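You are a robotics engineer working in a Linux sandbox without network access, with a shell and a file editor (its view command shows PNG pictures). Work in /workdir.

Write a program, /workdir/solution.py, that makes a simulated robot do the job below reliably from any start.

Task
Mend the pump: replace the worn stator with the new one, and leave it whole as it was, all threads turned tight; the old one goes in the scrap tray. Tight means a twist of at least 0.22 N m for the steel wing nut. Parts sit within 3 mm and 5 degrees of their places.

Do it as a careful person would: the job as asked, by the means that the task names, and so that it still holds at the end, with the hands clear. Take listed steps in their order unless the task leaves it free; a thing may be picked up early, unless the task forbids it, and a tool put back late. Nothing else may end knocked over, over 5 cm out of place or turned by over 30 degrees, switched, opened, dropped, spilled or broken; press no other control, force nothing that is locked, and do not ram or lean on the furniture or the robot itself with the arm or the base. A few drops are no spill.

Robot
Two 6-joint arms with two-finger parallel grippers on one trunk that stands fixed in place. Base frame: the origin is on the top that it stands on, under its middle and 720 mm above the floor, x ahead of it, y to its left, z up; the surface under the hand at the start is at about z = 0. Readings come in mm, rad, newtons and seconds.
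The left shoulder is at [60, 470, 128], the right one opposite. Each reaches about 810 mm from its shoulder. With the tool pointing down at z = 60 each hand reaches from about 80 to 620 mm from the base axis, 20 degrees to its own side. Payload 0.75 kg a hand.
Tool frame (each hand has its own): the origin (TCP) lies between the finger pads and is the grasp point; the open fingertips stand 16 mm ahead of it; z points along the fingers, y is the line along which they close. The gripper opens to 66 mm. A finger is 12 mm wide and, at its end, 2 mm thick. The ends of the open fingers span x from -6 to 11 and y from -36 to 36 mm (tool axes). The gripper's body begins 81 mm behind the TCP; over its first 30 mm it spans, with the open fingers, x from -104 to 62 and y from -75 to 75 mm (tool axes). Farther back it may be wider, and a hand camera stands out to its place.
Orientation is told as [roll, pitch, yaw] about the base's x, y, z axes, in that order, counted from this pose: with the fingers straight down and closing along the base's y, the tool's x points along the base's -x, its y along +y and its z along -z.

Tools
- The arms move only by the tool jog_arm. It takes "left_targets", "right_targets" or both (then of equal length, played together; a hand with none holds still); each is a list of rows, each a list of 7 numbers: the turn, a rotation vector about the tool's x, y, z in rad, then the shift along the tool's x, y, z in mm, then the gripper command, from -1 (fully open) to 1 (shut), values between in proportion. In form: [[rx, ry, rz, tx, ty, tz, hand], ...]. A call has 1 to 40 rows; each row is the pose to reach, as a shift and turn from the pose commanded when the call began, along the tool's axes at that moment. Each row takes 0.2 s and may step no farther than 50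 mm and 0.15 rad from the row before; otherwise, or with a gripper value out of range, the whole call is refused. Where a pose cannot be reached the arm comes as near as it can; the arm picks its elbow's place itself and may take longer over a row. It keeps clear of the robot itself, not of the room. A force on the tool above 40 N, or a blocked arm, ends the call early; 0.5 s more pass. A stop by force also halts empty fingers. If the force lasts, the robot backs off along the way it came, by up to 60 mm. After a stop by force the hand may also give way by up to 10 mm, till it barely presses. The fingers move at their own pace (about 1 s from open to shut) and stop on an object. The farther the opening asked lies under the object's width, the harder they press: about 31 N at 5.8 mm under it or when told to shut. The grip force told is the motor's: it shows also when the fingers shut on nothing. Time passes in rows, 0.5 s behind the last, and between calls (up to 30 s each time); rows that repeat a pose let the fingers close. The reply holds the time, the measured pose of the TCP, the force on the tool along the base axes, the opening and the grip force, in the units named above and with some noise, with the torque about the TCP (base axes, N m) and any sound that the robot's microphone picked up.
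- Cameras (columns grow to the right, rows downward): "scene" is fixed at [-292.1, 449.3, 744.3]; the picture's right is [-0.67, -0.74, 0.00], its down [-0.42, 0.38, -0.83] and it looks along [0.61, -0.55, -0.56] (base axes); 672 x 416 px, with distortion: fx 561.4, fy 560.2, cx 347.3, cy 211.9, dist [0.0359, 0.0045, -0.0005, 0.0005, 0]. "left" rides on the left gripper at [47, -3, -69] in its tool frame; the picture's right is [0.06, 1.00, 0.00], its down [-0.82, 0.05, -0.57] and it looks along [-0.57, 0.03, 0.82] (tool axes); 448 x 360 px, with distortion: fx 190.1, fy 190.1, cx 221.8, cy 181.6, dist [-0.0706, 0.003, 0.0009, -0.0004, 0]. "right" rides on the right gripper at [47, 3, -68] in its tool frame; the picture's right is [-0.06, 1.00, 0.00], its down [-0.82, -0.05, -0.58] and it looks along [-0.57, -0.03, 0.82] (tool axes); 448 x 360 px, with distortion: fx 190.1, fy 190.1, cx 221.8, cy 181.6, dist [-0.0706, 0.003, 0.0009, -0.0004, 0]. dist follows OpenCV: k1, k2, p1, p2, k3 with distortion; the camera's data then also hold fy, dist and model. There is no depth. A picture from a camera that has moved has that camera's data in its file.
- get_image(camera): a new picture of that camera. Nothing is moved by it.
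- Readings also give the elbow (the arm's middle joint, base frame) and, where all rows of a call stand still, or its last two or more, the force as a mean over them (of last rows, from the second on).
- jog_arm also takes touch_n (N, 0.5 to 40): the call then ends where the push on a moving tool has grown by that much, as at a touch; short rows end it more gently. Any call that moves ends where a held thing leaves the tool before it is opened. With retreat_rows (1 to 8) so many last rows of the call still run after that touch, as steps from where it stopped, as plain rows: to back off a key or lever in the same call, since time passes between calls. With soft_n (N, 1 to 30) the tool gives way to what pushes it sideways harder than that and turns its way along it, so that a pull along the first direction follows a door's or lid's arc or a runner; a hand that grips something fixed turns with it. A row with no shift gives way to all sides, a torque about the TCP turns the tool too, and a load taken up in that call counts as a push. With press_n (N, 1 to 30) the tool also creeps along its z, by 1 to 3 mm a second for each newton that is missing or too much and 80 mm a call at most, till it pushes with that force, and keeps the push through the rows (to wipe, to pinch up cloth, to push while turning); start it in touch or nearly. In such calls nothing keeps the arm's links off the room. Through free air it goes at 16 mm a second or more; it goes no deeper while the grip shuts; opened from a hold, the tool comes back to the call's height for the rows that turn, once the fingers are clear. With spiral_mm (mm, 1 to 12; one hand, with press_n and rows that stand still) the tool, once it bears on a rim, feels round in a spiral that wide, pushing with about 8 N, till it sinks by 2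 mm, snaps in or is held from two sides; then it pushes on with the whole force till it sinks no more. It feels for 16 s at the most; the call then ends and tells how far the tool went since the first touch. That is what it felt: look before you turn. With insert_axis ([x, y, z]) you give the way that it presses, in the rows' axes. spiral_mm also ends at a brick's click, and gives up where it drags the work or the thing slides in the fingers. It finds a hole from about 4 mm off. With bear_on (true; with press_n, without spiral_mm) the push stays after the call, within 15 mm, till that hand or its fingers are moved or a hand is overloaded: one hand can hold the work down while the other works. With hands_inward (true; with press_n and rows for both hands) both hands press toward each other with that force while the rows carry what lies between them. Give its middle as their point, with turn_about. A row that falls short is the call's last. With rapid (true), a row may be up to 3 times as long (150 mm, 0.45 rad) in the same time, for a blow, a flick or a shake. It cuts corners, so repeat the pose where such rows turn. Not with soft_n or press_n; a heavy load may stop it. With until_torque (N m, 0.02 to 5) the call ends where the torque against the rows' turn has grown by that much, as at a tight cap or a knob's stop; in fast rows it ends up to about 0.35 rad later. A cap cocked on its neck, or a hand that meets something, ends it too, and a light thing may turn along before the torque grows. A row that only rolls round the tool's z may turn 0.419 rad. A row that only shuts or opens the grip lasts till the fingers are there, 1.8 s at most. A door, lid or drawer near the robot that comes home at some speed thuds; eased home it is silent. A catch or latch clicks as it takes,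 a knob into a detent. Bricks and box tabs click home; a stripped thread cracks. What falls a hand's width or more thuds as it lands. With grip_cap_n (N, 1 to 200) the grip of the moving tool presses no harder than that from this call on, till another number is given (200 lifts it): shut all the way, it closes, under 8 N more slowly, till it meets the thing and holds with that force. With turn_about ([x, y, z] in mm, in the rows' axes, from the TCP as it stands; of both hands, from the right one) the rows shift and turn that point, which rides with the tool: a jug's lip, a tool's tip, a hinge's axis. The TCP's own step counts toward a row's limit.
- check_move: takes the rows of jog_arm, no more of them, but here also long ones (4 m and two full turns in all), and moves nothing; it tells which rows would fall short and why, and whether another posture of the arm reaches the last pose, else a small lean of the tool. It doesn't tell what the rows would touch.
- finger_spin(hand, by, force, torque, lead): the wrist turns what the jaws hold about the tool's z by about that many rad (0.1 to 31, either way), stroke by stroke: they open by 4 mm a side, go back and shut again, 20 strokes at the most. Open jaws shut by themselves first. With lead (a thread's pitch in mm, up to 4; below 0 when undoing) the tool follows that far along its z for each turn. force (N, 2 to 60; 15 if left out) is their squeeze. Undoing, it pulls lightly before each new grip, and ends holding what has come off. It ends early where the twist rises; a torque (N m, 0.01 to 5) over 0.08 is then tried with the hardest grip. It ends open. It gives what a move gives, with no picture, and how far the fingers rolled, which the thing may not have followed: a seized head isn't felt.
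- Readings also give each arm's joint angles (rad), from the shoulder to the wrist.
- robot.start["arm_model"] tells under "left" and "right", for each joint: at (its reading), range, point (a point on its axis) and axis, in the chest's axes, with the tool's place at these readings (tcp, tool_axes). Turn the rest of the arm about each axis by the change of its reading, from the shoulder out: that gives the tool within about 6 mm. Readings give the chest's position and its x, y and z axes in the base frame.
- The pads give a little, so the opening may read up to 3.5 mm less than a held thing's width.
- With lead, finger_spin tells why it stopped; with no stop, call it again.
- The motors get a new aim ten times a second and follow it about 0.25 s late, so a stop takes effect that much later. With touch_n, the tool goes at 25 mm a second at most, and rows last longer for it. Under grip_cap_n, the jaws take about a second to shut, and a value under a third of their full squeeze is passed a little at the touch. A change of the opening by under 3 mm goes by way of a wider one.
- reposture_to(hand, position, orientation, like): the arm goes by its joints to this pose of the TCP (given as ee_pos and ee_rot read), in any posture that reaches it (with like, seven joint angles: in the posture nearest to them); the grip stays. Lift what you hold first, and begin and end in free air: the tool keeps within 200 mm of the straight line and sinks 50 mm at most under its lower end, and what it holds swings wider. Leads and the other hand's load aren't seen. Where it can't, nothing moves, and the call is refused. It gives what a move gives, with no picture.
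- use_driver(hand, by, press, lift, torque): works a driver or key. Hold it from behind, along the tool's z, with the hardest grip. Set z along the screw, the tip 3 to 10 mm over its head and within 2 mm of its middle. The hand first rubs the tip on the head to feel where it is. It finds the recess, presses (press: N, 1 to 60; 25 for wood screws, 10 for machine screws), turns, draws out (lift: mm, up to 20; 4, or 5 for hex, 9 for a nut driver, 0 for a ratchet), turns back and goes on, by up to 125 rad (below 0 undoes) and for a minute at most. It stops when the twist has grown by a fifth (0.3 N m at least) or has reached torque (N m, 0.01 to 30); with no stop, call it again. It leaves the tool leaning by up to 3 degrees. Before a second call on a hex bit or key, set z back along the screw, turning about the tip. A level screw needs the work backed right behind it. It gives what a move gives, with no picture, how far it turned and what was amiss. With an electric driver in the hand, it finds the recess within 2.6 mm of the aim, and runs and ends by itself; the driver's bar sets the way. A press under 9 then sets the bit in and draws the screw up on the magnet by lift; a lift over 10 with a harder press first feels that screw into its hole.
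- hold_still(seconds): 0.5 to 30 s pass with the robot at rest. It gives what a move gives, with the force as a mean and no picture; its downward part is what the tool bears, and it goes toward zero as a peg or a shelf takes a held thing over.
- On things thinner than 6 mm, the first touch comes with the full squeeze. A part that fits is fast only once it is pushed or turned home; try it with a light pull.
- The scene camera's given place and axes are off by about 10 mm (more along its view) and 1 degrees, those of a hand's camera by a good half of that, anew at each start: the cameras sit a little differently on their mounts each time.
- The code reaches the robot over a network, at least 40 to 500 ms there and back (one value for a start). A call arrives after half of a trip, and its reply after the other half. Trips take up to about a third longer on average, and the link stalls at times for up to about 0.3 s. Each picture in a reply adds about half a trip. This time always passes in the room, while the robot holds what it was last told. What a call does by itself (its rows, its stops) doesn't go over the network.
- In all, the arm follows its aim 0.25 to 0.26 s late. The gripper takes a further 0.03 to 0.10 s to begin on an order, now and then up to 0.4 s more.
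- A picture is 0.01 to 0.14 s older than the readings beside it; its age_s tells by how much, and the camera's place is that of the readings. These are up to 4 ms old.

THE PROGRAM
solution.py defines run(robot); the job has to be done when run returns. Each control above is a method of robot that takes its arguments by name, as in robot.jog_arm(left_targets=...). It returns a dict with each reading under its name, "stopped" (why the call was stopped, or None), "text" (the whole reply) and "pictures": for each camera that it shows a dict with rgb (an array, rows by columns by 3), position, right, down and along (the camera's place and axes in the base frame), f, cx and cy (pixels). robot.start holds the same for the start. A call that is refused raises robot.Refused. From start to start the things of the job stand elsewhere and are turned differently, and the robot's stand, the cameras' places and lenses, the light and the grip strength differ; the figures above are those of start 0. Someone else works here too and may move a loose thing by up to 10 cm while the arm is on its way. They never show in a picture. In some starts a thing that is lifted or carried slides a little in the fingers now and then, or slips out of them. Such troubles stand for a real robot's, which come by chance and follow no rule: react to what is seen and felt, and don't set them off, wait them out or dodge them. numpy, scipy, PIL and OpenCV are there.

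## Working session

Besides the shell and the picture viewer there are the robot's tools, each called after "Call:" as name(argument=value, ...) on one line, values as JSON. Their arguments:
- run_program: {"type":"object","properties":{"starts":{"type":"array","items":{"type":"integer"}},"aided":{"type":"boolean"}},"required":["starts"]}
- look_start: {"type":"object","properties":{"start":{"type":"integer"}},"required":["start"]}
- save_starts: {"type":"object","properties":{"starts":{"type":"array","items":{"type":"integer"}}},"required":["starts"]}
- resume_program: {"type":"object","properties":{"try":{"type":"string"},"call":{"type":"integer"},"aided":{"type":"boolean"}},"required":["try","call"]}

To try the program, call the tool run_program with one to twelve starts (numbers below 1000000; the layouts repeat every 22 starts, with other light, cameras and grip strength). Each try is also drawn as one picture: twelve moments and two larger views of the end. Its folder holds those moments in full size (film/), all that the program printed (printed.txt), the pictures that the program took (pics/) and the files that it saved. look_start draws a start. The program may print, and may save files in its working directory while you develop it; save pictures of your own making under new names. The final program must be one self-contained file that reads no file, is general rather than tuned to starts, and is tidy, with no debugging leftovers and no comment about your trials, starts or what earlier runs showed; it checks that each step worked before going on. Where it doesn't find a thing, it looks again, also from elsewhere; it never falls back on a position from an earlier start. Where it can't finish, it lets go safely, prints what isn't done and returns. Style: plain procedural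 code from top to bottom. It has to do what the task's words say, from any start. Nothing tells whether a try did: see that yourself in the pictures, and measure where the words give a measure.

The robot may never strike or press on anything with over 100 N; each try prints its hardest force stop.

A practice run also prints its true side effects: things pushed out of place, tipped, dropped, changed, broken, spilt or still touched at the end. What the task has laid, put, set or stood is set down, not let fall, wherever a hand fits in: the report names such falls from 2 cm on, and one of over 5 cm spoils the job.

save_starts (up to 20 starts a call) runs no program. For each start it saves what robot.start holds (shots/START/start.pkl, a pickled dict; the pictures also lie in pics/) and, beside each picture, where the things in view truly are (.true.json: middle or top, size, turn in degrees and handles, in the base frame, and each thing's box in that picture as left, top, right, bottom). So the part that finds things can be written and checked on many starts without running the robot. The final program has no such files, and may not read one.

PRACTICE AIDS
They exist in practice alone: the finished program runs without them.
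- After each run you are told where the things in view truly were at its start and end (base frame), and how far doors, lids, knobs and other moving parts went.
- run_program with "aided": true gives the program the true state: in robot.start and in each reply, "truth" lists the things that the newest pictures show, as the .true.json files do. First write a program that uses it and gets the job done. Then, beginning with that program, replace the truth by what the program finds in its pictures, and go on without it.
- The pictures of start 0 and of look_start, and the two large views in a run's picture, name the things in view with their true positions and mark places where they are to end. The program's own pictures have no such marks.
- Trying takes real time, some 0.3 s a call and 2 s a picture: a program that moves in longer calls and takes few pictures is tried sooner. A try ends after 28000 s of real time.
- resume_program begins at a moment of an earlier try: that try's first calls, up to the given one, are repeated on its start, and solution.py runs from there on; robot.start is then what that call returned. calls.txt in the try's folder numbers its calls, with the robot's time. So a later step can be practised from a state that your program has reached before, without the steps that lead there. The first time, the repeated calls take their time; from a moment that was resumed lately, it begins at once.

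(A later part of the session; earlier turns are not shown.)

Call:
run_program(starts=[118,121,125,126,127,128,129,130,131,132,133,134], aided=true)

```text
start 118: the program ran to its end; ended at 1202 s after 638 calls; force stops 0; side effects: none; picture: runs/028_start118/film.png
truly, at the start (base frame, mm): new stator middle [175.0, 155.0, 36.0], turned -96.0 degrees; pump seal ring middle [277.0, -50.0, 122.0], turned -90.0 degrees; pump outlet flange middle [277.0, -50.0, 153.0], turned -90.0 degrees; steel wing nut middle [277.0, 12.0, 151.0], turned -90.0 degrees; steel wing nut middle [277.0, -112.0, 151.0], turned -90.0 degrees; worn stator middle [277.0, -50.0, 80.0], turned -90.0 degrees; scrap tray top [217.0, -263.0, 4.0], turned -70.0 degrees; mould partition middle [328.0, 479.0, 29.0], turned -90.0 degrees; mould partition middle [328.0, 437.0, 29.0], turned -90.0 degrees; mould partition middle [242.0, 479.0, 29.0], turned -90.0 degrees; mould partition middle [328.0, 521.0, 29.0], turned -90.0 degrees; mould partition middle [242.0, 437.0, 29.0], turned -90.0 degrees; mould partition middle [242.0, 521.0, 29.0], turned -90.0 degrees; mould partition middle [328.0, 563.0, 29.0], turned -90.0 degrees; mould partition middle [242.0, 563.0, 29.0], turned -90.0 degrees; mould yoke middle [325.0, 375.0, 9.0], turned -90.0 degrees
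truly, at the end (base frame, mm): new stator middle [278.0, -51.0, 80.0], turned -78.0 degrees; pump seal ring middle [277.0, -51.0, 122.0], turned -90.0 degrees; pump outlet flange middle [276.0, -50.0, 153.0], turned -90.0 degrees; steel wing nut middle [277.0, 12.0, 151.0], turned -124.0 degrees; steel wing nut middle [277.0, -112.0, 152.0], turned -13.0 degrees; worn stator middle [216.0, -264.0, 40.0], turned -100.0 degrees; scrap tray top [218.0, -263.0, 4.0], turned -70.0 degrees; scrap tray middle [218.0, -263.0, 20.0], turned -70.0 degrees; mould partition middle [242.0, 437.0, 29.0], turned -90.0 degrees; mould yoke middle [325.0, 319.0, 9.0], turned -90.0 degrees; mould yoke middle [325.0, 375.0, 9.0], turned -90.0 degrees; mould partition middle [328.0, 437.0, 29.0], turned -90.0 degrees; mould partition middle [242.0, 479.0, 29.0], turned -90.0 degrees; mould partition middle [328.0, 479.0, 29.0], turned -90.0 degrees; mould partition middle [242.0, 521.0, 29.0], turned -90.0 degrees; mould partition middle [328.0, 521.0, 29.0], turned -90.0 degrees
The pump is mended.

start 121: the program ran to its end; ended at 1264 s after 693 calls; force stops 0; side effects: none; picture: runs/028_start121/film.png
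truly, at the start (base frame, mm): new stator middle [327.0, 141.0, 36.0], turned -100.0 degrees; pump seal ring middle [277.0, -50.0, 122.0], turned -90.0 degrees; pump outlet flange middle [277.0, -50.0, 153.0], turned -90.0 degrees; steel wing nut middle [277.0, 12.0, 151.0], turned -90.0 degrees; steel wing nut middle [277.0, -112.0, 151.0], turned -90.0 degrees; worn stator middle [277.0, -50.0, 80.0], turned -90.0 degrees; scrap tray top [388.0, -266.0, 4.0], turned -126.0 degrees; mould partition middle [328.0, 479.0, 29.0], turned -90.0 degrees; mould partition middle [328.0, 437.0, 29.0], turned -90.0 degrees; mould partition middle [242.0, 479.0, 29.0], turned -90.0 degrees; mould partition middle [328.0, 521.0, 29.0], turned -90.0 degrees; mould partition middle [242.0, 437.0, 29.0], turned -90.0 degrees; mould partition middle [242.0, 521.0, 29.0], turned -90.0 degrees; mould partition middle [328.0, 563.0, 29.0], turned -90.0 degrees; mould partition middle [242.0, 563.0, 29.0], turned -90.0 degrees; mould yoke middle [325.0, 375.0, 9.0], turned -90.0 degrees
truly, at the end (base frame, mm): new stator middle [278.0, -51.0, 80.0], turned -180.0 degrees; pump seal ring middle [278.0, -50.0, 122.0], turned -96.0 degrees; pump outlet flange middle [277.0, -50.0, 153.0], turned -90.0 degrees; steel wing nut middle [277.0, 12.0, 151.0], turned -119.0 degrees; steel wing nut middle [277.0, -112.0, 152.0], turned -17.0 degrees; worn stator middle [387.0, -268.0, 40.0], turned -111.0 degrees; scrap tray top [388.0, -266.0, 4.0], turned -126.0 degrees; mould yoke middle [325.0, 319.0, 9.0], turned -90.0 degrees; mould yoke middle [325.0, 375.0, 9.0], turned -90.0 degrees; mould partition middle [328.0, 437.0, 29.0], turned -90.0 degrees; scrap tray middle [388.0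, -266.0, 20.0], turned -126.0 degrees
The new stator has slipped from the fingers.
The left wing nut has slipped from the fingers.
The pump is mended.

start 125: the program ran to its end; ended at 1558 s after 762 calls; force stops 0; side effects: none; picture: runs/028_start125/film.png
truly, at the start (base frame, mm): new stator middle [286.0, 219.0, 36.0], turned -96.0 degrees; pump seal ring middle [277.0, 0.0, 122.0], turned -90.0 degrees; pump outlet flange middle [277.0, 0.0, 153.0], turned -90.0 degrees; steel wing nut middle [277.0, 62.0, 151.0], turned -90.0 degrees; steel wing nut middle [277.0, -62.0, 151.0], turned -90.0 degrees; worn stator middle [277.0, 0.0, 80.0], turned -90.0 degrees; scrap tray top [201.0, -197.0, 4.0], turned -102.0 degrees; scrap tray middle [201.0, -197.0, 20.0], turned -102.0 degrees; mould yoke middle [325.0, 369.0, 9.0], turned -90.0 degrees
truly, at the end (base frame, mm): new stator middle [276.0, -1.0, 80.0], turned 17.0 degrees; pump seal ring middle [277.0, 0.0, 122.0], turned -105.0 degrees; pump outlet flange middle [276.0, -1.0, 153.0], turned -90.0 degrees; steel wing nut middle [277.0, 62.0, 151.0], turned -122.0 degrees; steel wing nut middle [277.0, -62.0, 152.0], turned -3.0 degrees; worn stator middle [200.0, -196.0, 40.0], turned -87.0 degrees; scrap tray top [201.0, -197.0, 4.0], turned -102.0 degrees; scrap tray middle [201.0, -197.0, 20.0], turned -102.0 degrees; mould yoke middle [325.0, 369.0, 9.0], turned -90.0 degrees; mould yoke middle [325.0, 425.0, 9.0], turned -90.0 degrees; mould partition middle [328.0, 487.0, 29.0], turned -90.0 degrees; mould partition middle [328.0, 529.0, 29.0], turned -90.0 degrees; mould partition middle [328.0, 571.0, 29.0], turned -90.0 degrees
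The left wing nut has slipped from the fingers.
The new stator has slipped from the fingers.
The pump is mended.

start 126: the program ran to its end; ended at 1407 s after 651 calls; force stops 0; side effects: none; picture: runs/028_start126/film.png
truly, at the start (base frame, mm): new stator middle [337.0, 147.0, 36.0], turned -79.0 degrees; pump seal ring middle [277.0, -50.0, 122.0], turned -90.0 degrees; pump outlet flange middle [277.0, -50.0, 153.0], turned -90.0 degrees; steel wing nut middle [277.0, 12.0, 151.0], turned -90.0 degrees; steel wing nut middle [277.0, -112.0, 151.0], turned -90.0 degrees; worn stator middle [277.0, -50.0, 80.0], turned -90.0 degrees; scrap tray top [274.0, -278.0, 4.0], turned -95.0 degrees; mould partition middle [328.0, 479.0, 29.0], turned -90.0 degrees; mould partition middle [328.0, 437.0, 29.0], turned -90.0 degrees; mould partition middle [328.0, 521.0, 29.0], turned -90.0 degrees; mould partition middle [242.0, 479.0, 29.0], turned -90.0 degrees; mould partition middle [242.0, 437.0, 29.0], turned -90.0 degrees; mould partition middle [242.0, 521.0, 29.0], turned -90.0 degrees; mould partition middle [328.0, 563.0, 29.0], turned -90.0 degrees; mould partition middle [242.0, 563.0, 29.0], turned -90.0 degrees; mould yoke middle [325.0, 375.0, 9.0], turned -90.0 degrees
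truly, at the end (base frame, mm): new stator middle [273.0, -277.0, 40.0], turned -155.0 degrees; pump seal ring middle [133.0, -3.0, 6.0], turned -60.0 degrees; pump outlet flange middle [97.0, -197.0, 26.0], turned -30.0 degrees; steel wing nut middle [169.0, 84.0, 12.0], turned -150.0 degrees; steel wing nut middle [144.0, -122.0, 12.0], turned -89.0 degrees; worn stator middle [717.0, 141.0, 25.0], turned -7.0 degrees; scrap tray top [274.0, -278.0, 4.0], turned -95.0 degrees; scrap tray middle [274.0, -278.0, 20.0], turned -95.0 degrees; mould yoke middle [325.0, 319.0, 9.0], turned -90.0 degrees; mould partition middle [242.0, 437.0, 29.0], turned -90.0 degrees; mould yoke middle [325.0, 375.0, 9.0], turned -90.0 degrees; mould partition middle [328.0, 437.0, 29.0], turned -90.0 degrees; mould partition middle [242.0, 479.0, 29.0], turned -90.0 degrees; mould partition middle [328.0, 479.0, 29.0], turned -90.0 degrees; mould partition middle [242.0, 521.0, 29.0], turned -90.0 degrees; mould partition middle [328.0, 521.0, 29.0], turned -90.0 degrees
The worn stator has slipped from the fingers.
Stopped: the new stator could not be gripped.
Traceback (most recent call last):
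  File "/workdir/src/j_job.py", line 169, in run
    step(job)
    ~~~~^^^^^
  File "/workdir/src/j_job.py", line 122, in mend
    transfer(nearest_arm(job, parts["new"]["pose"]), parts["new"], fit_on)
    ~~~~~~~~^^^^^^^^^^^^^^^^^^^^^^^^^^^^^^^^^^^^^^^^^^^^^^^^^^^^^^^^^^^^^^
  File "<string>", line 18, in g
  File "/workdir/src/j_job.py", line 86, in transfer
    pick(arm, part)
    ~~~~^^^^^^^^^^^
  File "/workdir/src/h_handle.py", line 243, in pick
    raise Unfinished(f"the {part['name']} could not be gripped")
<run_path>.Unfinished: the new stator could not be gripped
Not done: fitting the new stator; putting back the ring and the flange; tightening the wing nuts.

start 127: the program ran to its end; ended at 1824 s after 1320 calls; force stops 0; side effects: none; picture: runs/028_start127/film.png
truly, at the start (base frame, mm): new stator middle [202.0, 159.0, 36.0], turned -111.0 degrees; pump seal ring middle [277.0, -50.0, 122.0], turned -90.0 degrees; pump outlet flange middle [277.0, -50.0, 153.0], turned -90.0 degrees; steel wing nut middle [277.0, 12.0, 151.0], turned -90.0 degrees; steel wing nut middle [277.0, -112.0, 151.0], turned -90.0 degrees; worn stator middle [277.0, -50.0, 80.0], turned -90.0 degrees; scrap tray top [244.0, -314.0, 4.0], turned -56.0 degrees; mould partition middle [328.0, 479.0, 29.0], turned -90.0 degrees; mould partition middle [328.0, 437.0, 29.0], turned -90.0 degrees; mould partition middle [242.0, 479.0, 29.0], turned -90.0 degrees; mould partition middle [328.0, 521.0, 29.0], turned -90.0 degrees; mould partition middle [242.0, 437.0, 29.0], turned -90.0 degrees; mould partition middle [242.0, 521.0, 29.0], turned -90.0 degrees; mould partition middle [328.0, 563.0, 29.0], turned -90.0 degrees; mould partition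 middle [242.0, 563.0, 29.0], turned -90.0 degrees; mould yoke middle [325.0, 375.0, 9.0], turned -90.0 degrees
truly, at the end (base frame, mm): new stator middle [202.0, 159.0, 36.0], turned -111.0 degrees; pump seal ring middle [277.0, -50.0, 122.0], turned -90.0 degrees; pump outlet flange middle [114.0, -327.0, 22.0], turned 40.0 degrees; steel wing nut middle [362.0, 96.0, 12.0], turned -60.0 degrees; steel wing nut middle [144.0, -122.0, 12.0], turned -90.0 degrees; worn stator middle [277.0, -50.0, 80.0], turned -90.0 degrees; scrap tray top [246.0, -316.0, 4.0], turned -55.0 degrees; mould partition middle [242.0, 437.0, 29.0], turned -90.0 degrees; mould yoke middle [325.0, 319.0, 9.0], turned -90.0 degrees; mould yoke middle [325.0, 375.0, 9.0], turned -90.0 degrees; mould partition middle [328.0, 437.0, 29.0], turned -90.0 degrees; mould partition middle [242.0, 479.0, 29.0], turned -90.0 degrees; scrap tray middle [246.0, -316.0, 20.0], turned -55.0 degrees; mould partition middle [328.0, 479.0, 29.0], turned -90.0 degrees; mould partition middle [242.0, 521.0, 29.0], turned -90.0 degrees; mould partition middle [328.0, 521.0, 29.0], turned -90.0 degrees
The outlet flange has slipped from the fingers.
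Stopped: the outlet flange could not be gripped.
Traceback (most recent call last):
  File "/workdir/src/j_job.py", line 169, in run
    step(job)
    ~~~~^^^^^
  File "/workdir/src/j_job.py", line 117, in mend
    transfer(tray_arm, parts["flange"], park)
    ~~~~~~~~^^^^^^^^^^^^^^^^^^^^^^^^^^^^^^^^^
  File "<string>", line 18, in g
  File "/workdir/src/j_job.py", line 86, in transfer
    pick(arm, part)
    ~~~~^^^^^^^^^^^
  File "/workdir/src/h_handle.py", line 243, in pick
    raise Unfinished(f"the {part['name']} could not be gripped")
<run_path>.Unfinished: the outlet flange could not be gripped
Not done: taking the pump apart; putting the worn stator in the tray; fitting the new stator; putting back the ring and the flange; tightening the wing nuts.

start 128: the program ran to its end; ended at 1122 s after 689 calls; force stops 0; side effects: none; picture: runs/028_start128/film.png
truly, at the start (base frame, mm): new stator middle [209.0, 222.0, 36.0], turned -101.0 degrees; pump seal ring middle [277.0, 0.0, 122.0], turned -90.0 degrees; pump outlet flange middle [277.0, 0.0, 153.0], turned -90.0 degrees; steel wing nut middle [277.0, 62.0, 151.0], turned -90.0 degrees; steel wing nut middle [277.0, -62.0, 151.0], turned -90.0 degrees; worn stator middle [277.0, 0.0, 80.0], turned -90.0 degrees; scrap tray top [314.0, -266.0, 4.0], turned -63.0 degrees; scrap tray middle [314.0, -266.0, 20.0], turned -63.0 degrees; mould yoke middle [325.0, 369.0, 9.0], turned -90.0 degrees; mould yoke middle [325.0, 425.0, 9.0], turned -90.0 degrees
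truly, at the end (base frame, mm): new stator middle [277.0, 0.0, 80.0], turned -104.0 degrees; pump seal ring middle [278.0, -1.0, 122.0], turned -57.0 degrees; pump outlet flange middle [276.0, 0.0, 153.0], turned -90.0 degrees; steel wing nut middle [277.0, 62.0, 151.0], turned -125.0 degrees; steel wing nut middle [277.0, -62.0, 152.0], turned -11.0 degrees; worn stator middle [316.0, -267.0, 40.0], turned -109.0 degrees; scrap tray top [314.0, -266.0, 4.0], turned -63.0 degrees; scrap tray middle [314.0, -266.0, 20.0], turned -63.0 degrees; mould yoke middle [325.0, 369.0, 9.0], turned -90.0 degrees; mould yoke middle [325.0, 425.0, 9.0], turned -90.0 degrees; mould partition middle [242.0, 487.0, 29.0], turned -90.0 degrees; mould partition middle [328.0, 487.0, 29.0], turned -90.0 degrees; mould partition middle [242.0, 529.0, 29.0], turned -90.0 degrees; mould partition middle [328.0, 529.0, 29.0], turned -90.0 degrees; mould partition middle [328.0, 571.0, 29.0], turned -90.0 degrees; pump leaflet middle [583.0, -408.0, 133.0], turned -95.0 degrees
The seal ring has slipped from the fingers.
The outlet flange has slipped from the fingers.
The pump is mended.

start 129: the program ran to its end; ended at 1317 s after 719 calls; force stops 0; side effects: none; picture: runs/028_start129/film.png
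truly, at the start (base frame, mm): new stator middle [315.0, 184.0, 36.0], turned -77.0 degrees; pump outlet flange middle [277.0, -50.0, 153.0], turned -90.0 degrees; steel wing nut middle [277.0, 12.0, 151.0], turned -90.0 degrees; steel wing nut middle [277.0, -112.0, 151.0], turned -90.0 degrees; worn stator middle [277.0, -50.0, 80.0], turned -90.0 degrees; scrap tray top [180.0, -256.0, 4.0], turned -120.0 degrees; mould partition middle [328.0, 479.0, 29.0], turned -90.0 degrees; mould partition middle [328.0, 437.0, 29.0], turned -90.0 degrees; mould partition middle [328.0, 521.0, 29.0], turned -90.0 degrees; mould partition middle [242.0, 479.0, 29.0], turned -90.0 degrees; mould partition middle [242.0, 437.0, 29.0], turned -90.0 degrees; mould partition middle [242.0, 521.0, 29.0], turned -90.0 degrees; mould partition middle [328.0, 563.0, 29.0], turned -90.0 degrees; mould partition middle [242.0, 563.0, 29.0], turned -90.0 degrees; mould yoke middle [325.0, 375.0, 9.0], turned -90.0 degrees; scrap tray middle [180.0, -256.0, 20.0], turned -120.0 degrees
truly, at the end (base frame, mm): new stator middle [277.0, -51.0, 80.0], turned -65.0 degrees; pump seal ring middle [277.0, -51.0, 122.0], turned -90.0 degrees; pump outlet flange middle [277.0, -51.0, 153.0], turned -90.0 degrees; steel wing nut middle [277.0, 12.0, 151.0], turned -123.0 degrees; steel wing nut middle [277.0, -112.0, 152.0], turned -8.0 degrees; worn stator middle [180.0, -256.0, 40.0], turned -90.0 degrees; scrap tray top [180.0, -256.0, 4.0], turned -120.0 degrees; scrap tray middle [180.0, -256.0, 20.0], turned -120.0 degrees; mould yoke middle [325.0, 319.0, 9.0], turned -90.0 degrees; mould yoke middle [325.0, 375.0, 9.0], turned -90.0 degrees; mould partition middle [328.0, 437.0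, 29.0], turned -90.0 degrees; mould partition middle [328.0, 479.0, 29.0], turned -90.0 degrees; mould partition middle [328.0, 521.0, 29.0], turned -90.0 degrees; mould partition middle [328.0, 563.0, 29.0], turned -90.0 degrees; pump leaflet middle [553.0, -428.0, 133.0], turned -110.0 degrees
The right wing nut has slipped from the fingers.
The new stator has slipped from the fingers.
The pump is mended.

start 130: the program ran to its end; ended at 1220 s after 552 calls; force stops 0; side effects: pump stator worn was dropped, not set down; picture: runs/028_start130/film.png
truly, at the start (base frame, mm): new stator middle [168.0, 158.0, 36.0], turned -126.0 degrees; pump seal ring middle [277.0, -50.0, 122.0], turned -90.0 degrees; pump outlet flange middle [277.0, -50.0, 153.0], turned -90.0 degrees; steel wing nut middle [277.0, 12.0, 151.0], turned -90.0 degrees; steel wing nut middle [277.0, -112.0, 151.0], turned -90.0 degrees; worn stator middle [277.0, -50.0, 80.0], turned -90.0 degrees; scrap tray top [269.0, -323.0, 4.0], turned -107.0 degrees; mould partition middle [328.0, 479.0, 29.0], turned -90.0 degrees; mould partition middle [328.0, 437.0, 29.0], turned -90.0 degrees; mould partition middle [242.0, 479.0, 29.0], turned -90.0 degrees; mould partition middle [328.0, 521.0, 29.0], turned -90.0 degrees; mould partition middle [242.0, 437.0, 29.0], turned -90.0 degrees; mould partition middle [242.0, 521.0, 29.0], turned -90.0 degrees; mould partition middle [328.0, 563.0, 29.0], turned -90.0 degrees; mould partition middle [242.0, 563.0, 29.0], turned -90.0 degrees; mould yoke middle [325.0, 375.0, 9.0], turned -90.0 degrees
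truly, at the end (base frame, mm): new stator middle [168.0, 158.0, 36.0], turned -126.0 degrees; pump seal ring middle [144.0, 9.0, 6.0], turned -65.0 degrees; pump outlet flange middle [109.0, -208.0, 26.0], turned -30.0 degrees; steel wing nut middle [270.0, 200.0, 7.0], turned -157.0 degrees; steel wing nut middle [145.0, -122.0, 12.0], turned -89.0 degrees; worn stator middle [385.0, 213.0, 26.0], turned 14.0 degrees; scrap tray top [269.0, -323.0, 4.0], turned -107.0 degrees; scrap tray middle [269.0, -323.0, 20.0], turned -107.0 degrees; mould partition middle [242.0, 437.0, 29.0], turned -90.0 degrees; mould yoke middle [325.0, 319.0, 9.0], turned -90.0 degrees; mould yoke middle [325.0, 375.0, 9.0], turned -90.0 degrees; mould partition middle [328.0, 437.0, 29.0], turned -90.0 degrees; mould partition middle [242.0, 479.0, 29.0], turned -90.0 degrees; mould partition middle [328.0, 479.0, 29.0], turned -90.0 degrees; mould partition middle [242.0, 521.0, 29.0], turned -90.0 degrees; mould partition middle [328.0, 521.0, 29.0], turned -90.0 degrees
The seal ring has slipped from the fingers.
The worn stator has slipped from the fingers.
Stopped: the worn stator could not be gripped.
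Traceback (most recent call last):
  File "/workdir/src/j_job.py", line 169, in run
    step(job)
    ~~~~^^^^^
  File "/workdir/src/j_job.py", line 120, in mend
    transfer(tray_arm, parts["worn"], scrap)
    ~~~~~~~~^^^^^^^^^^^^^^^^^^^^^^^^^^^^^^^^
  File "<string>", line 18, in g
  File "/workdir/src/j_job.py", line 86, in transfer
    pick(arm, part)
    ~~~~^^^^^^^^^^^
  File "/workdir/src/h_handle.py", line 243, in pick
    raise Unfinished(f"the {part['name']} could not be gripped")
<run_path>.Unfinished: the worn stator could not be gripped
Not done: putting the worn stator in the tray; fitting the new stator; putting back the ring and the flange; tightening the wing nuts.

start 131: the program ran to its end; ended at 1192 s after 697 calls; force stops 0; side effects: none; picture: runs/028_start131/film.png
truly, at the start (base frame, mm): new stator middle [186.0, 158.0, 36.0], turned -120.0 degrees; pump seal ring middle [277.0, -50.0, 122.0], turned -90.0 degrees; pump outlet flange middle [277.0, -50.0, 153.0], turned -90.0 degrees; steel wing nut middle [277.0, 12.0, 151.0], turned -90.0 degrees; steel wing nut middle [277.0, -112.0, 151.0], turned -90.0 degrees; worn stator middle [277.0, -50.0, 80.0], turned -90.0 degrees; scrap tray top [262.0, -256.0, 4.0], turned -85.0 degrees; mould partition middle [328.0, 479.0, 29.0], turned -90.0 degrees; mould partition middle [328.0, 437.0, 29.0], turned -90.0 degrees; mould partition middle [328.0, 521.0, 29.0], turned -90.0 degrees; mould partition middle [242.0, 479.0, 29.0], turned -90.0 degrees; mould partition middle [242.0, 437.0, 29.0], turned -90.0 degrees; mould partition middle [242.0, 521.0, 29.0], turned -90.0 degrees; mould partition middle [328.0, 563.0, 29.0], turned -90.0 degrees; mould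 partition middle [242.0, 563.0, 29.0], turned -90.0 degrees; scrap tray middle [262.0, -256.0, 20.0], turned -85.0 degrees
truly, at the end (base frame, mm): new stator middle [277.0, -50.0, 80.0], turned -120.0 degrees; pump seal ring middle [277.0, -50.0, 122.0], turned 145.0 degrees; pump outlet flange middle [277.0, -51.0, 153.0], turned -90.0 degrees; steel wing nut middle [277.0, 12.0, 151.0], turned -120.0 degrees; steel wing nut middle [277.0, -112.0, 152.0], turned -22.0 degrees; worn stator middle [260.0, -256.0, 40.0], turned -113.0 degrees; scrap tray top [262.0, -255.0, 4.0], turned -85.0 degrees; scrap tray middle [262.0, -255.0, 20.0], turned -85.0 degrees; mould yoke middle [325.0, 319.0, 9.0], turned -90.0 degrees; mould partition middle [242.0, 437.0, 29.0], turned -90.0 degrees; mould yoke middle [325.0, 375.0, 9.0], turned -90.0 degrees; mould partition middle [328.0, 437.0, 29.0], turned -90.0 degrees; mould partition middle [242.0, 479.0, 29.0], turned -90.0 degrees; mould partition middle [328.0, 521.0, 29.0], turned -90.0 degrees; pump leaflet middle [573.0, -409.0, 133.0], turned -74.0 degrees
The outlet flange has slipped from the fingers.
The seal ring has slipped from the fingers.
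The pump is mended.

start 132: the program ran to its end; ended at 1116 s after 668 calls; force stops 0; side effects: none; picture: runs/028_start132/film.png
truly, at the start (base frame, mm): new stator middle [370.0, 200.0, 36.0], turned -101.0 degrees; pump seal ring middle [277.0, 0.0, 122.0], turned -90.0 degrees; pump outlet flange middle [277.0, 0.0, 153.0], turned -90.0 degrees; steel wing nut middle [277.0, 62.0, 151.0], turned -90.0 degrees; steel wing nut middle [277.0, -62.0, 151.0], turned -90.0 degrees; worn stator middle [277.0, 0.0, 80.0], turned -90.0 degrees; scrap tray top [219.0, -249.0, 4.0], turned -120.0 degrees; scrap tray middle [219.0, -249.0, 20.0], turned -120.0 degrees; mould yoke middle [325.0, 369.0, 9.0], turned -90.0 degrees
truly, at the end (base frame, mm): new stator middle [276.0, 0.0, 80.0], turned -172.0 degrees; pump seal ring middle [278.0, -1.0, 122.0], turned -75.0 degrees; pump outlet flange middle [276.0, -1.0, 153.0], turned -90.0 degrees; steel wing nut middle [277.0, 62.0, 151.0], turned -128.0 degrees; steel wing nut middle [277.0, -62.0, 152.0], turned 1.0 degrees; worn stator middle [217.0, -252.0, 40.0], turned -91.0 degrees; scrap tray top [219.0, -249.0, 4.0], turned -120.0 degrees; scrap tray middle [219.0, -249.0, 20.0], turned -120.0 degrees; mould yoke middle [325.0, 369.0, 9.0], turned -90.0 degrees; mould yoke middle [325.0, 425.0, 9.0], turned -90.0 degrees; mould partition middle [328.0, 487.0, 29.0], turned -90.0 degrees; mould partition middle [328.0, 529.0, 29.0], turned -90.0 degrees; pump leaflet middle [537.0, -417.0, 133.0], turned -88.0 degrees; mould partition middle [328.0, 571.0, 29.0], turned -90.0 degrees; mould partition middle [328.0, 613.0, 29.0], turned -90.0 degrees
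The new stator has slipped from the fingers.
The pump is mended.

start 133: the program ran to its end; ended at 1382 s after 340 calls; force stops 0; side effects: none; picture: runs/028_start133/film.png
truly, at the start (base frame, mm): new stator middle [244.0, 181.0, 36.0], turned -68.0 degrees; pump seal ring middle [277.0, -50.0, 122.0], turned -90.0 degrees; pump outlet flange middle [277.0, -50.0, 153.0], turned -90.0 degrees; steel wing nut middle [277.0, 12.0, 151.0], turned -90.0 degrees; steel wing nut middle [277.0, -112.0, 151.0], turned -90.0 degrees; worn stator middle [277.0, -50.0, 80.0], turned -90.0 degrees; scrap tray top [370.0, -260.0, 4.0], turned -120.0 degrees; mould partition middle [328.0, 479.0, 29.0], turned -90.0 degrees; mould partition middle [328.0, 437.0, 29.0], turned -90.0 degrees; mould partition middle [328.0, 521.0, 29.0], turned -90.0 degrees; mould partition middle [242.0, 479.0, 29.0], turned -90.0 degrees; mould partition middle [242.0, 437.0, 29.0], turned -90.0 degrees; mould partition middle [242.0, 521.0, 29.0], turned -90.0 degrees; mould partition middle [328.0, 563.0, 29.0], turned -90.0 degrees; mould partition middle [242.0, 563.0, 29.0], turned -90.0 degrees; mould yoke middle [325.0, 375.0, 9.0], turned -90.0 degrees
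truly, at the end (base frame, mm): new stator middle [244.0, 181.0, 36.0], turned -68.0 degrees; pump seal ring middle [277.0, -50.0, 122.0], turned -90.0 degrees; pump outlet flange middle [275.0, -52.0, 156.0], turned -90.0 degrees; steel wing nut middle [440.0, 154.0, 13.0], turned -146.0 degrees; steel wing nut middle [277.0, -112.0, 151.0], turned -90.0 degrees; worn stator middle [277.0, -50.0, 80.0], turned -90.0 degrees; scrap tray top [387.0, -249.0, 4.0], turned -127.0 degrees; mould yoke middle [325.0, 319.0, 9.0], turned -90.0 degrees; mould partition middle [242.0, 437.0, 29.0], turned -90.0 degrees; mould yoke middle [325.0, 375.0, 9.0], turned -90.0 degrees; mould partition middle [328.0, 437.0, 29.0], turned -90.0 degrees; mould partition middle [242.0, 479.0, 29.0], turned -90.0 degrees; scrap tray middle [387.0, -249.0, 20.0], turned -127.0 degrees; mould partition middle [328.0, 479.0, 29.0], turned -90.0 degrees; mould partition middle [242.0, 521.0, 29.0], turned -90.0 degrees; mould partition middle [328.0, 521.0, 29.0], turned -90.0 degrees
The left wing nut has slipped from the fingers.
Stopped: the left wing nut could not be gripped.
Traceback (most recent call last):
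  File "/workdir/src/j_job.py", line 169, in run
    step(job)
    ~~~~^^^^^
  File "/workdir/src/j_job.py", line 116, in mend
    transfer(nut_arm(job, nut), nut, park)
    ~~~~~~~~^^^^^^^^^^^^^^^^^^^^^^^^^^^^^^
  File "<string>", line 18, in g
  File "/workdir/src/j_job.py", line 86, in transfer
    pick(arm, part)
    ~~~~^^^^^^^^^^^
  File "/workdir/src/h_handle.py", line 234, in pick
    pick(helper, part)
    ~~~~^^^^^^^^^^^^^^
  File "/workdir/src/h_handle.py", line 243, in pick
    raise Unfinished(f"the {part['name']} could not be gripped")
<run_path>.Unfinished: the left wing nut could not be gripped
Not done: taking the pump apart; putting the worn stator in the tray; fitting the new stator; putting back the ring and the flange; tightening the wing nuts.

start 134: the program ran to its end; ended at 1689 s after 786 calls; force stops 0; side effects: pump stator worn was dropped, not set down; picture: runs/028_start134/film.png
truly, at the start (base frame, mm): new stator middle [167.0, 153.0, 36.0], turned -101.0 degrees; pump outlet flange middle [277.0, -50.0, 153.0], turned -90.0 degrees; steel wing nut middle [277.0, 12.0, 151.0], turned -90.0 degrees; steel wing nut middle [277.0, -112.0, 151.0], turned -90.0 degrees; worn stator middle [277.0, -50.0, 80.0], turned -90.0 degrees; scrap tray top [315.0, -291.0, 4.0], turned -54.0 degrees; mould partition middle [328.0, 479.0, 29.0], turned -90.0 degrees; mould partition middle [328.0, 437.0, 29.0], turned -90.0 degrees; mould partition middle [328.0, 521.0, 29.0], turned -90.0 degrees; mould partition middle [242.0, 479.0, 29.0], turned -90.0 degrees; mould partition middle [242.0, 437.0, 29.0], turned -90.0 degrees; mould partition middle [242.0, 521.0, 29.0], turned -90.0 degrees; mould partition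 middle [328.0, 563.0, 29.0], turned -90.0 degrees; mould partition middle [242.0, 563.0, 29.0], turned -90.0 degrees; scrap tray middle [315.0, -291.0, 20.0], turned -54.0 degrees; mould yoke middle [325.0, 375.0, 9.0], turned -90.0 degrees
truly, at the end (base frame, mm): new stator middle [334.0, -270.0, 40.0], turned -157.0 degrees; pump seal ring middle [169.0, -207.0, 6.0], turned -120.0 degrees; pump outlet flange middle [423.0, -99.0, 26.0], turned -120.0 degrees; steel wing nut middle [361.0, 95.0, 12.0], turned -60.0 degrees; steel wing nut middle [148.0, -124.0, 12.0], turned -90.0 degrees; worn stator middle [399.0, -289.0, 30.0], turned 10.0 degrees; scrap tray top [363.0, -279.0, 4.0], turned -51.0 degrees; mould yoke middle [325.0, 319.0, 9.0], turned -90.0 degrees; mould partition middle [242.0, 437.0, 29.0], turned -90.0 degrees; mould yoke middle [325.0, 375.0, 9.0], turned -90.0 degrees; scrap tray middle [363.0, -279.0, 20.0], turned -51.0 degrees; mould partition middle [328.0, 437.0, 29.0], turned -90.0 degrees; mould partition middle [242.0, 479.0, 29.0], turned -90.0 degrees; mould partition middle [328.0, 479.0, 29.0], turned -90.0 degrees; mould partition middle [242.0, 521.0, 29.0], turned -90.0 degrees; mould partition middle [328.0, 521.0, 29.0], turned -90.0 degrees
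The worn stator has slipped from the fingers.
Stopped: the worn stator could not be gripped.
Traceback (most recent call last):
  File "/workdir/src/j_job.py", line 169, in run
    step(job)
    ~~~~^^^^^
  File "/workdir/src/j_job.py", line 120, in mend
    transfer(tray_arm, parts["worn"], scrap)
    ~~~~~~~~^^^^^^^^^^^^^^^^^^^^^^^^^^^^^^^^
  File "<string>", line 18, in g
  File "/workdir/src/j_job.py", line 86, in transfer
    pick(arm, part)
    ~~~~^^^^^^^^^^^
  File "/workdir/src/h_handle.py", line 243, in pick
    raise Unfinished(f"the {part['name']} could not be gripped")
<run_path>.Unfinished: the worn stator could not be gripped
Not done: putting the worn stator in the tray; fitting the new stator; putting back the ring and the flange; tightening the wing nuts.
```

```bash
cd /workdir; for s in 118 121 125 128 129 131 132; do echo "== $s"; grep -n "^!!\|empty open\|after set_down\|^STEP" runs/028_start$s/trace.txt | awk '/STEP/{st=$2; next} {print "s" st, $0}' | grep -v "after set_down True.* 0.00 T.*tilt 0$" | cut -c1-150; done
```

```text
== 118
s6 284:!! MISSING new stator [200.0 159.7 25.8] new stator [175, 155, 36] yaw -96 tilt 0; pump seal ring [146, -1, 6] yaw -60 tilt 0; pump outlet flan
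== 121
s6 314:!! SOUND heard: thud
s6 315:!! STOPPED stopped in row 16 (left hand): the held thing left the tool; the commanded pose is now the measured one
s6 317:!! LOST new stator time 547.20 tool [396.9 71.7 269.0] new stator [335, 184, 26] yaw -162 tilt 90; pump seal ring [145, 11, 6] yaw -60 tilt 0; 
s6 322:!! FOUND new stator bench [330.1 196.4 27.6] tilt 87.70 new stator [335, 184, 26] yaw -162 tilt 90; pump seal ring [145, 11, 6] yaw -60 tilt 0;
s6 365:   after set_down True new stator [281.7 129.2 -0.0] 0.00 T[285, 118] foot 0 yaw -180 tilt 180
s10 577:!! SOUND heard: thud
s10 578:!! STOPPED stopped in row 11 (left hand): the held thing left the tool; the commanded pose is now the measured one
s10 580:!! LOST left wing nut time 947.50 tool [191.6 104.8 227.4] new stator [278, -51, 80] yaw -179 tilt 180; pump seal ring [278, -50, 122] yaw -96
s10 585:!! FOUND left wing nut bench [188.9 107.2 11.5] tilt 0.00 new stator [278, -51, 80] yaw -179 tilt 180; pump seal ring [278, -50, 122] yaw -96 
== 125
s1 78:!! CHAOS left wing nut [155.3 130.1 90.6]
s1 79:   empty opening 0.00
s1 80:!! LOST left wing nut time 202.70 tool [154.6 122.5 107.8] new stator [286, 219, 36] yaw -96 tilt 0; pump seal ring [277, 0, 122] yaw -90 tilt 0
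s1 85:!! FOUND left wing nut bench [125.8 159.5 8.0] tilt 90.68 new stator [286, 219, 36] yaw -96 tilt 0; pump seal ring [277, 0, 122] yaw -90 tilt 0;
s1 122:   after set_down True left wing nut [149.1 117.4 11.6] 90.59 T[144, 120] foot -6 yaw 69 tilt 90
s6 394:!! MISSING new stator [329.1 214.3 25.5] new stator [286, 219, 36] yaw -96 tilt 0; pump seal ring [408, -73, 6] yaw -120 tilt 0; pump outlet fl
s6 400:!! FOUND new stator bench [282.0 219.3 36.0] tilt 0.00 new stator [286, 219, 36] yaw -96 tilt 0; pump seal ring [408, -73, 6] yaw -120 tilt 0; 
s6 425:!! CHAOS new stator [377.1 73.5 78.3]
s6 426:   empty opening 0.00
s6 427:!! LOST new stator time 806.60 tool [402.6 97.5 133.8] new stator [385, 128, 26] yaw 176 tilt 90; pump seal ring [408, -73, 6] yaw -120 tilt 0;
s6 432:!! FOUND new stator bench [378.9 129.6 26.7] tilt 89.31 new stator [385, 128, 26] yaw 176 tilt 90; pump seal ring [408, -73, 6] yaw -120 tilt 0
== 128
s4 215:!! CHAOS seal ring [147.2 69.5 113.0]
s4 216:!! SOUND heard: thud
s4 217:   empty opening 0.20
s4 218:!! LOST seal ring time 386.60 tool [145.1 58.4 130.6] new stator [209, 222, 36] yaw -101 tilt 0; pump seal ring [148, 98, 6] yaw -60 tilt 0; pu
s4 225:!! FOUND seal ring bench [148.0 96.0 6.0] tilt 0.00 new stator [209, 222, 36] yaw -101 tilt 0; pump seal ring [148, 98, 6] yaw -60 tilt 0; pump
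s6 334:!! MISSING new stator [234.7 221.9 26.4] new stator [209, 222, 36] yaw -101 tilt 0; pump seal ring [133, -37, 6] yaw -60 tilt 0; pump outlet fl
s7 395:!! MISSING seal ring [132.2 -38.0 0.0] new stator [277, 0, 80] yaw -104 tilt 0; pump seal ring [103, -94, 6] yaw -65 tilt 0; pump outlet flange
s7 401:!! FOUND seal ring bench [92.6 -113.0 6.1] tilt 0.00 new stator [277, 0, 80] yaw -104 tilt 0; pump seal ring [94, -112, 6] yaw -73 tilt 0; pump
s8 466:!! CHAOS outlet flange [405.3 -111.2 159.5]
s8 467:!! SOUND heard: thud
s8 468:   empty opening 0.00
s8 469:!! LOST outlet flange time 671.30 tool [407.8 -111.4 201.3] new stator [277, 0, 80] yaw -104 tilt 0; pump seal ring [278, 0, 122] yaw -58 tilt 
s8 474:!! FOUND outlet flange bench [404.7 -112.8 25.6] tilt 0.00 new stator [277, 0, 80] yaw -104 tilt 0; pump seal ring [278, 0, 122] yaw -58 tilt 0
== 129
s2 130:!! CHAOS right wing nut [395.2 -127.0 206.6]
s2 131:!! SOUND heard: thud
s2 132:   empty opening 0.00
s2 133:!! LOST right wing nut time 320.80 tool [395.2 -126.4 221.7] new stator [315, 184, 36] yaw -77 tilt 0; pump seal ring [277, -50, 122] yaw -90 t
s2 138:!! FOUND right wing nut bench [394.8 -127.7 11.5] tilt 0.00 new stator [315, 184, 36] yaw -77 tilt 0; pump seal ring [277, -50, 122] yaw -90 ti
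s6 312:!! MISSING new stator [291.4 203.3 26.1] new stator [315, 184, 36] yaw -77 tilt 0; pump seal ring [121, -99, 6] yaw -120 tilt 0; pump outlet fl
s6 338:!! CHAOS new stator [399.7 51.1 158.6]
s6 339:!! SOUND heard: thud
s6 340:   empty opening 0.10
s6 341:!! LOST new stator time 612.40 tool [402.3 54.3 229.5] new stator [419, 129, 26] yaw -175 tilt 90; pump seal ring [121, -99, 6] yaw -120 tilt 0
s6 346:!! FOUND new stator bench [415.9 133.1 26.6] tilt 89.41 new stator [419, 129, 26] yaw -175 tilt 90; pump seal ring [121, -99, 6] yaw -120 tilt 
s6 389:   after set_down True new stator [409.3 53.4 0.8] 0.00 
== 131
s3 176:!! CHAOS outlet flange [434.2 -69.9 191.6]
s3 177:!! SOUND heard: thud
s3 178:   empty opening 0.00
s3 179:!! LOST outlet flange time 358.50 tool [437.1 -73.7 233.9] new stator [186, 158, 36] yaw -120 tilt 0; pump seal ring [277, -50, 122] yaw -90 ti
s3 184:!! FOUND outlet flange bench [433.9 -70.3 25.4] tilt 0.00 new stator [186, 158, 36] yaw -120 tilt 0; pump seal ring [277, -50, 122] yaw -90 til
s3 191:!! MISSING outlet flange [433.9 -70.3 -0.1] new stator [186, 158, 36] yaw -120 tilt 0; pump seal ring [277, -50, 122] yaw -90 tilt 0; pump outl
s6 339:!! MISSING new stator [161.4 166.6 25.7] new stator [186, 158, 36] yaw -120 tilt 0; pump seal ring [146, 10, 6] yaw -60 tilt 0; pump outlet fla
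s7 416:!! CHAOS seal ring [145.3 21.6 193.3]
s7 417:!! SOUND heard: thud
s7 418:   empty opening 0.20
s7 419:!! LOST seal ring time 667.30 tool [144.2 23.6 221.1] new stator [278, -50, 80] yaw -120 tilt 0; pump seal ring [164, 1, 6] yaw 175 tilt 180; p
s7 426:!! FOUND seal ring bench [165.2 11.4 6.0] tilt 0.00 new stator [278, -50, 80] yaw -120 tilt 0; pump seal ring [164, 1, 6] yaw 175 tilt 180; pum
== 132
s6 286:!! MISSING new stator [375.2 200.1 25.7] new stator [370, 200, 36] yaw -101 tilt 0; pump seal ring [96, -191, 6] yaw -30 tilt 0; pump outlet fl
s6 310:!! CHAOS new stator [362.9 79.1 200.6]
s6 311:!! SOUND heard: thud
s6 312:   empty opening 0.00
s6 313:!! LOST new stator time 513.40 tool [364.7 76.7 265.8] new stator [467, 147, 26] yaw 23 tilt 90; pump seal ring [96, -191, 6] yaw -30 tilt 0; p
s6 318:!! FOUND new stator bench [468.8 147.4 25.3] tilt 90.44 new stator [467, 147, 26] yaw 23 tilt 90; pump seal ring [96, -191, 6] yaw -30 tilt 0; 
```

```bash
cd /workdir; sed -n '/CHAOS/,$p' runs/028_start127/trace.txt | grep -v "lower\|look \|arrived" | cut -c1-220 | head -60
```

```text
!! CHAOS outlet flange [99.4 -232.1 119.8]
!! SOUND heard: thud
   empty opening 0.00
!! LOST outlet flange time 333.90 tool [99.2 -204.5 148.5] new stator [202, 159, 36] yaw -111 tilt 0; pump seal ring [277, -50, 122] yaw -90 tilt 0; pump outlet flange [114, -327, 22] yaw 40 tilt 105; steel wing nut [362
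    travel right [98.9 -204.2 190.2] [96.3 -252.4 250.0] head 81.06 room 27.84 slack 207.99
    recognise outlet flange 29 0.86 [99.8 -309.2 29.0] [-51.9 103.8]
!! FOUND outlet flange bench [115.1 -328.7 22.9] tilt 103.81 new stator [202, 159, 36] yaw -111 tilt 0; pump seal ring [277, -50, 122] yaw -90 tilt 0; pump outlet flange [114, -327, 22] yaw 40 tilt 105; steel wing nut [3
    grasp outlet flange right [0.0 -25.8] room 5.02 wrist [0.9 1.0]
    travel right [96.7 -251.1 256.4] [96.7 -251.1 256.4] [126.6 -343.3 120.0] [126.6 -343.3 97.6] head -51.87 room 46.30 slack 398.15
    recognise outlet flange 1 0.77 [99.0 -309.9 29.7] [-50.3 104.5]
    recognise outlet flange 1 0.72 [99.1 -310.1 29.8] [-50.4 104.6]
    at grip -1.14 -2.03 58.96 T[114, -327] foot -10 yaw 40 tilt 105
    recognise outlet flange 30 0.75 [98.9 -310.2 28.8] [-49.4 104.3]
    grasp outlet flange right [180.0 14.3] room 5.66 wrist [0.9 -1.7]
    travel right [125.4 -342.8 106.3] [125.4 -342.8 120.0] [122.3 -337.5 120.0] [122.3 -337.5 100.7] head 130.57 room 46.77 slack 384.57
    recognise outlet flange 1 0.77 [98.1 -308.9 29.4] [-49.9 104.3]
    recognise outlet flange 1 0.80 [97.9 -310.0 30.4] [-50.0 104.2]
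    at grip -0.93 2.34 124.63 T[114, -327] foot -10 yaw 40 tilt 105
    recognise outlet flange 30 0.79 [98.2 -309.3 29.4] [-50.2 104.1]
    grasp outlet flange right [0.0 -25.8] room 4.62 wrist [0.9 1.0]
    travel right [120.0 -339.6 155.6] [120.0 -339.6 155.6] [125.9 -342.5 120.0] [125.9 -342.5 97.9] head -50.20 room 46.78 slack 395.57
    recognise outlet flange 1 0.73 [99.8 -309.7 30.0] [-50.2 104.2]
    recognise outlet flange 1 0.76 [99.3 -309.9 30.7] [-50.2 104.8]
    at grip 0.46 -1.57 123.47 T[114, -327] foot -10 yaw 40 tilt 105
    recognise outlet flange 30 0.72 [100.5 -309.7 28.6] [-51.2 103.4]
    grasp outlet flange right [180.0 14.3] room 5.93 wrist [0.9 -1.7]
    travel right [126.3 -344.3 151.0] [126.3 -344.3 151.0] [123.1 -337.9 120.0] [123.1 -337.9 100.6] head 128.83 room 46.46 slack 384.43
    recognise outlet flange 1 0.80 [98.0 -308.9 30.1] [-50.0 104.1]
    recognise outlet flange 1 0.77 [98.3 -309.4 30.5] [-50.0 104.1]
    at grip -1.89 0.33 122.46 T[114, -327] foot -10 yaw 40 tilt 105
    recognise outlet flange 30 0.80 [98.2 -308.7 29.3] [-50.1 104.0]
    grasp outlet flange right [0.0 -25.8] room 4.20 wrist [0.9 1.0]
    travel right [121.7 -340.0 151.4] [121.7 -340.0 151.4] [126.0 -341.9 120.0] [126.0 -341.9 97.8] head -50.11 room 46.49 slack 395.24
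    recognise outlet flange 1 0.75 [99.6 -310.0 29.7] [-50.1 104.2]
    recognise outlet flange 1 0.76 [99.9 -310.2 30.2] [-50.2 104.0]
    at grip 1.27 -1.23 115.73 T[114, -327] foot -10 yaw 40 tilt 105
    recognise outlet flange 30 0.70 [99.1 -310.2 29.1] [-48.9 104.3]
    grasp outlet flange right [180.0 14.3] room 5.44 wrist [0.9 -1.7]
    travel right [126.9 -345.6 142.8] [126.9 -345.6 142.8] [122.7 -337.4 120.0] [122.7 -337.4 101.1] head 131.05 room 46.85 slack 382.68
    recognise outlet flange 1 0.80 [98.7 -309.5 30.1] [-50.0 103.9]
    recognise outlet flange 1 0.81 [98.4 -309.6 30.0] [-49.8 104.2]
    at grip -1.81 1.20 122.01 T[114, -327] foot -10 yaw 40 tilt 105
    recognise outlet flange 30 0.81 [98.5 -309.6 29.5] [-50.0 104.0]
    grasp outlet flange right [180.0 14.3] room 6.63 wrist [0.9 -1.7]
    travel right [122.4 -339.3 152.1] [122.4 -339.3 152.1] [121.7 -337.2 120.0] [121.7 -337.2 101.3] head 129.99 room 47.44 slack 382.73
    recognise outlet flange 1 0.78 [98.2 -309.4 30.7] [-49.9 104.0]
    recognise outlet flange 1 0.81 [98.6 -310.0 31.4] [-50.0 104.0]
    at grip -2.23 0.42 124.82 T[114, -327] foot -10 yaw 40 tilt 105
    recognise outlet flange 30 0.80 [98.5 -309.2 29.7] [-50.1 104.0]
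    grasp outlet flange right [0.0 -25.8] room 4.20 wrist [0.9 1.0]
    travel right [122.8 -339.7 156.2] [122.8 -339.7 156.2] [126.3 -342.4 120.0] [126.3 -342.4 98.1] head -50.12 room 46.78 slack 394.44
    recognise outlet flange 1 0.75 [99.7 -310.1 30.3] [-49.9 104.2]
    recognise outlet flange 1 0.74 [100.0 -310.0 30.8] [-49.9 104.4]
    at grip 2.18 -1.43 121.12 T[114, -327] foot -10 yaw 40 tilt 105
    recognise outlet flange 30 0.75 [99.5 -310.5 29.2] [-49.1 104.4]
    grasp outlet flange right [180.0 14.3] room 5.40 wrist [0.9 -1.7]
    travel right [127.9 -345.3 149.1] [127.9 -345.3 149.1] [123.1 -337.7 120.0] [123.1 -337.7 101.2] head 130.94 room 46.86 slack 382.07
    recognise outlet flange 1 0.79 [98.3 -309.2 30.5] [-50.0 104.1]
    recognise outlet flange 1 0.79 [98.6 -309.5 30.9] [-49.9 104.1]
    at grip -1.89 0.38 122.77 T[114, -327] foot -10 yaw 40 tilt 105
```

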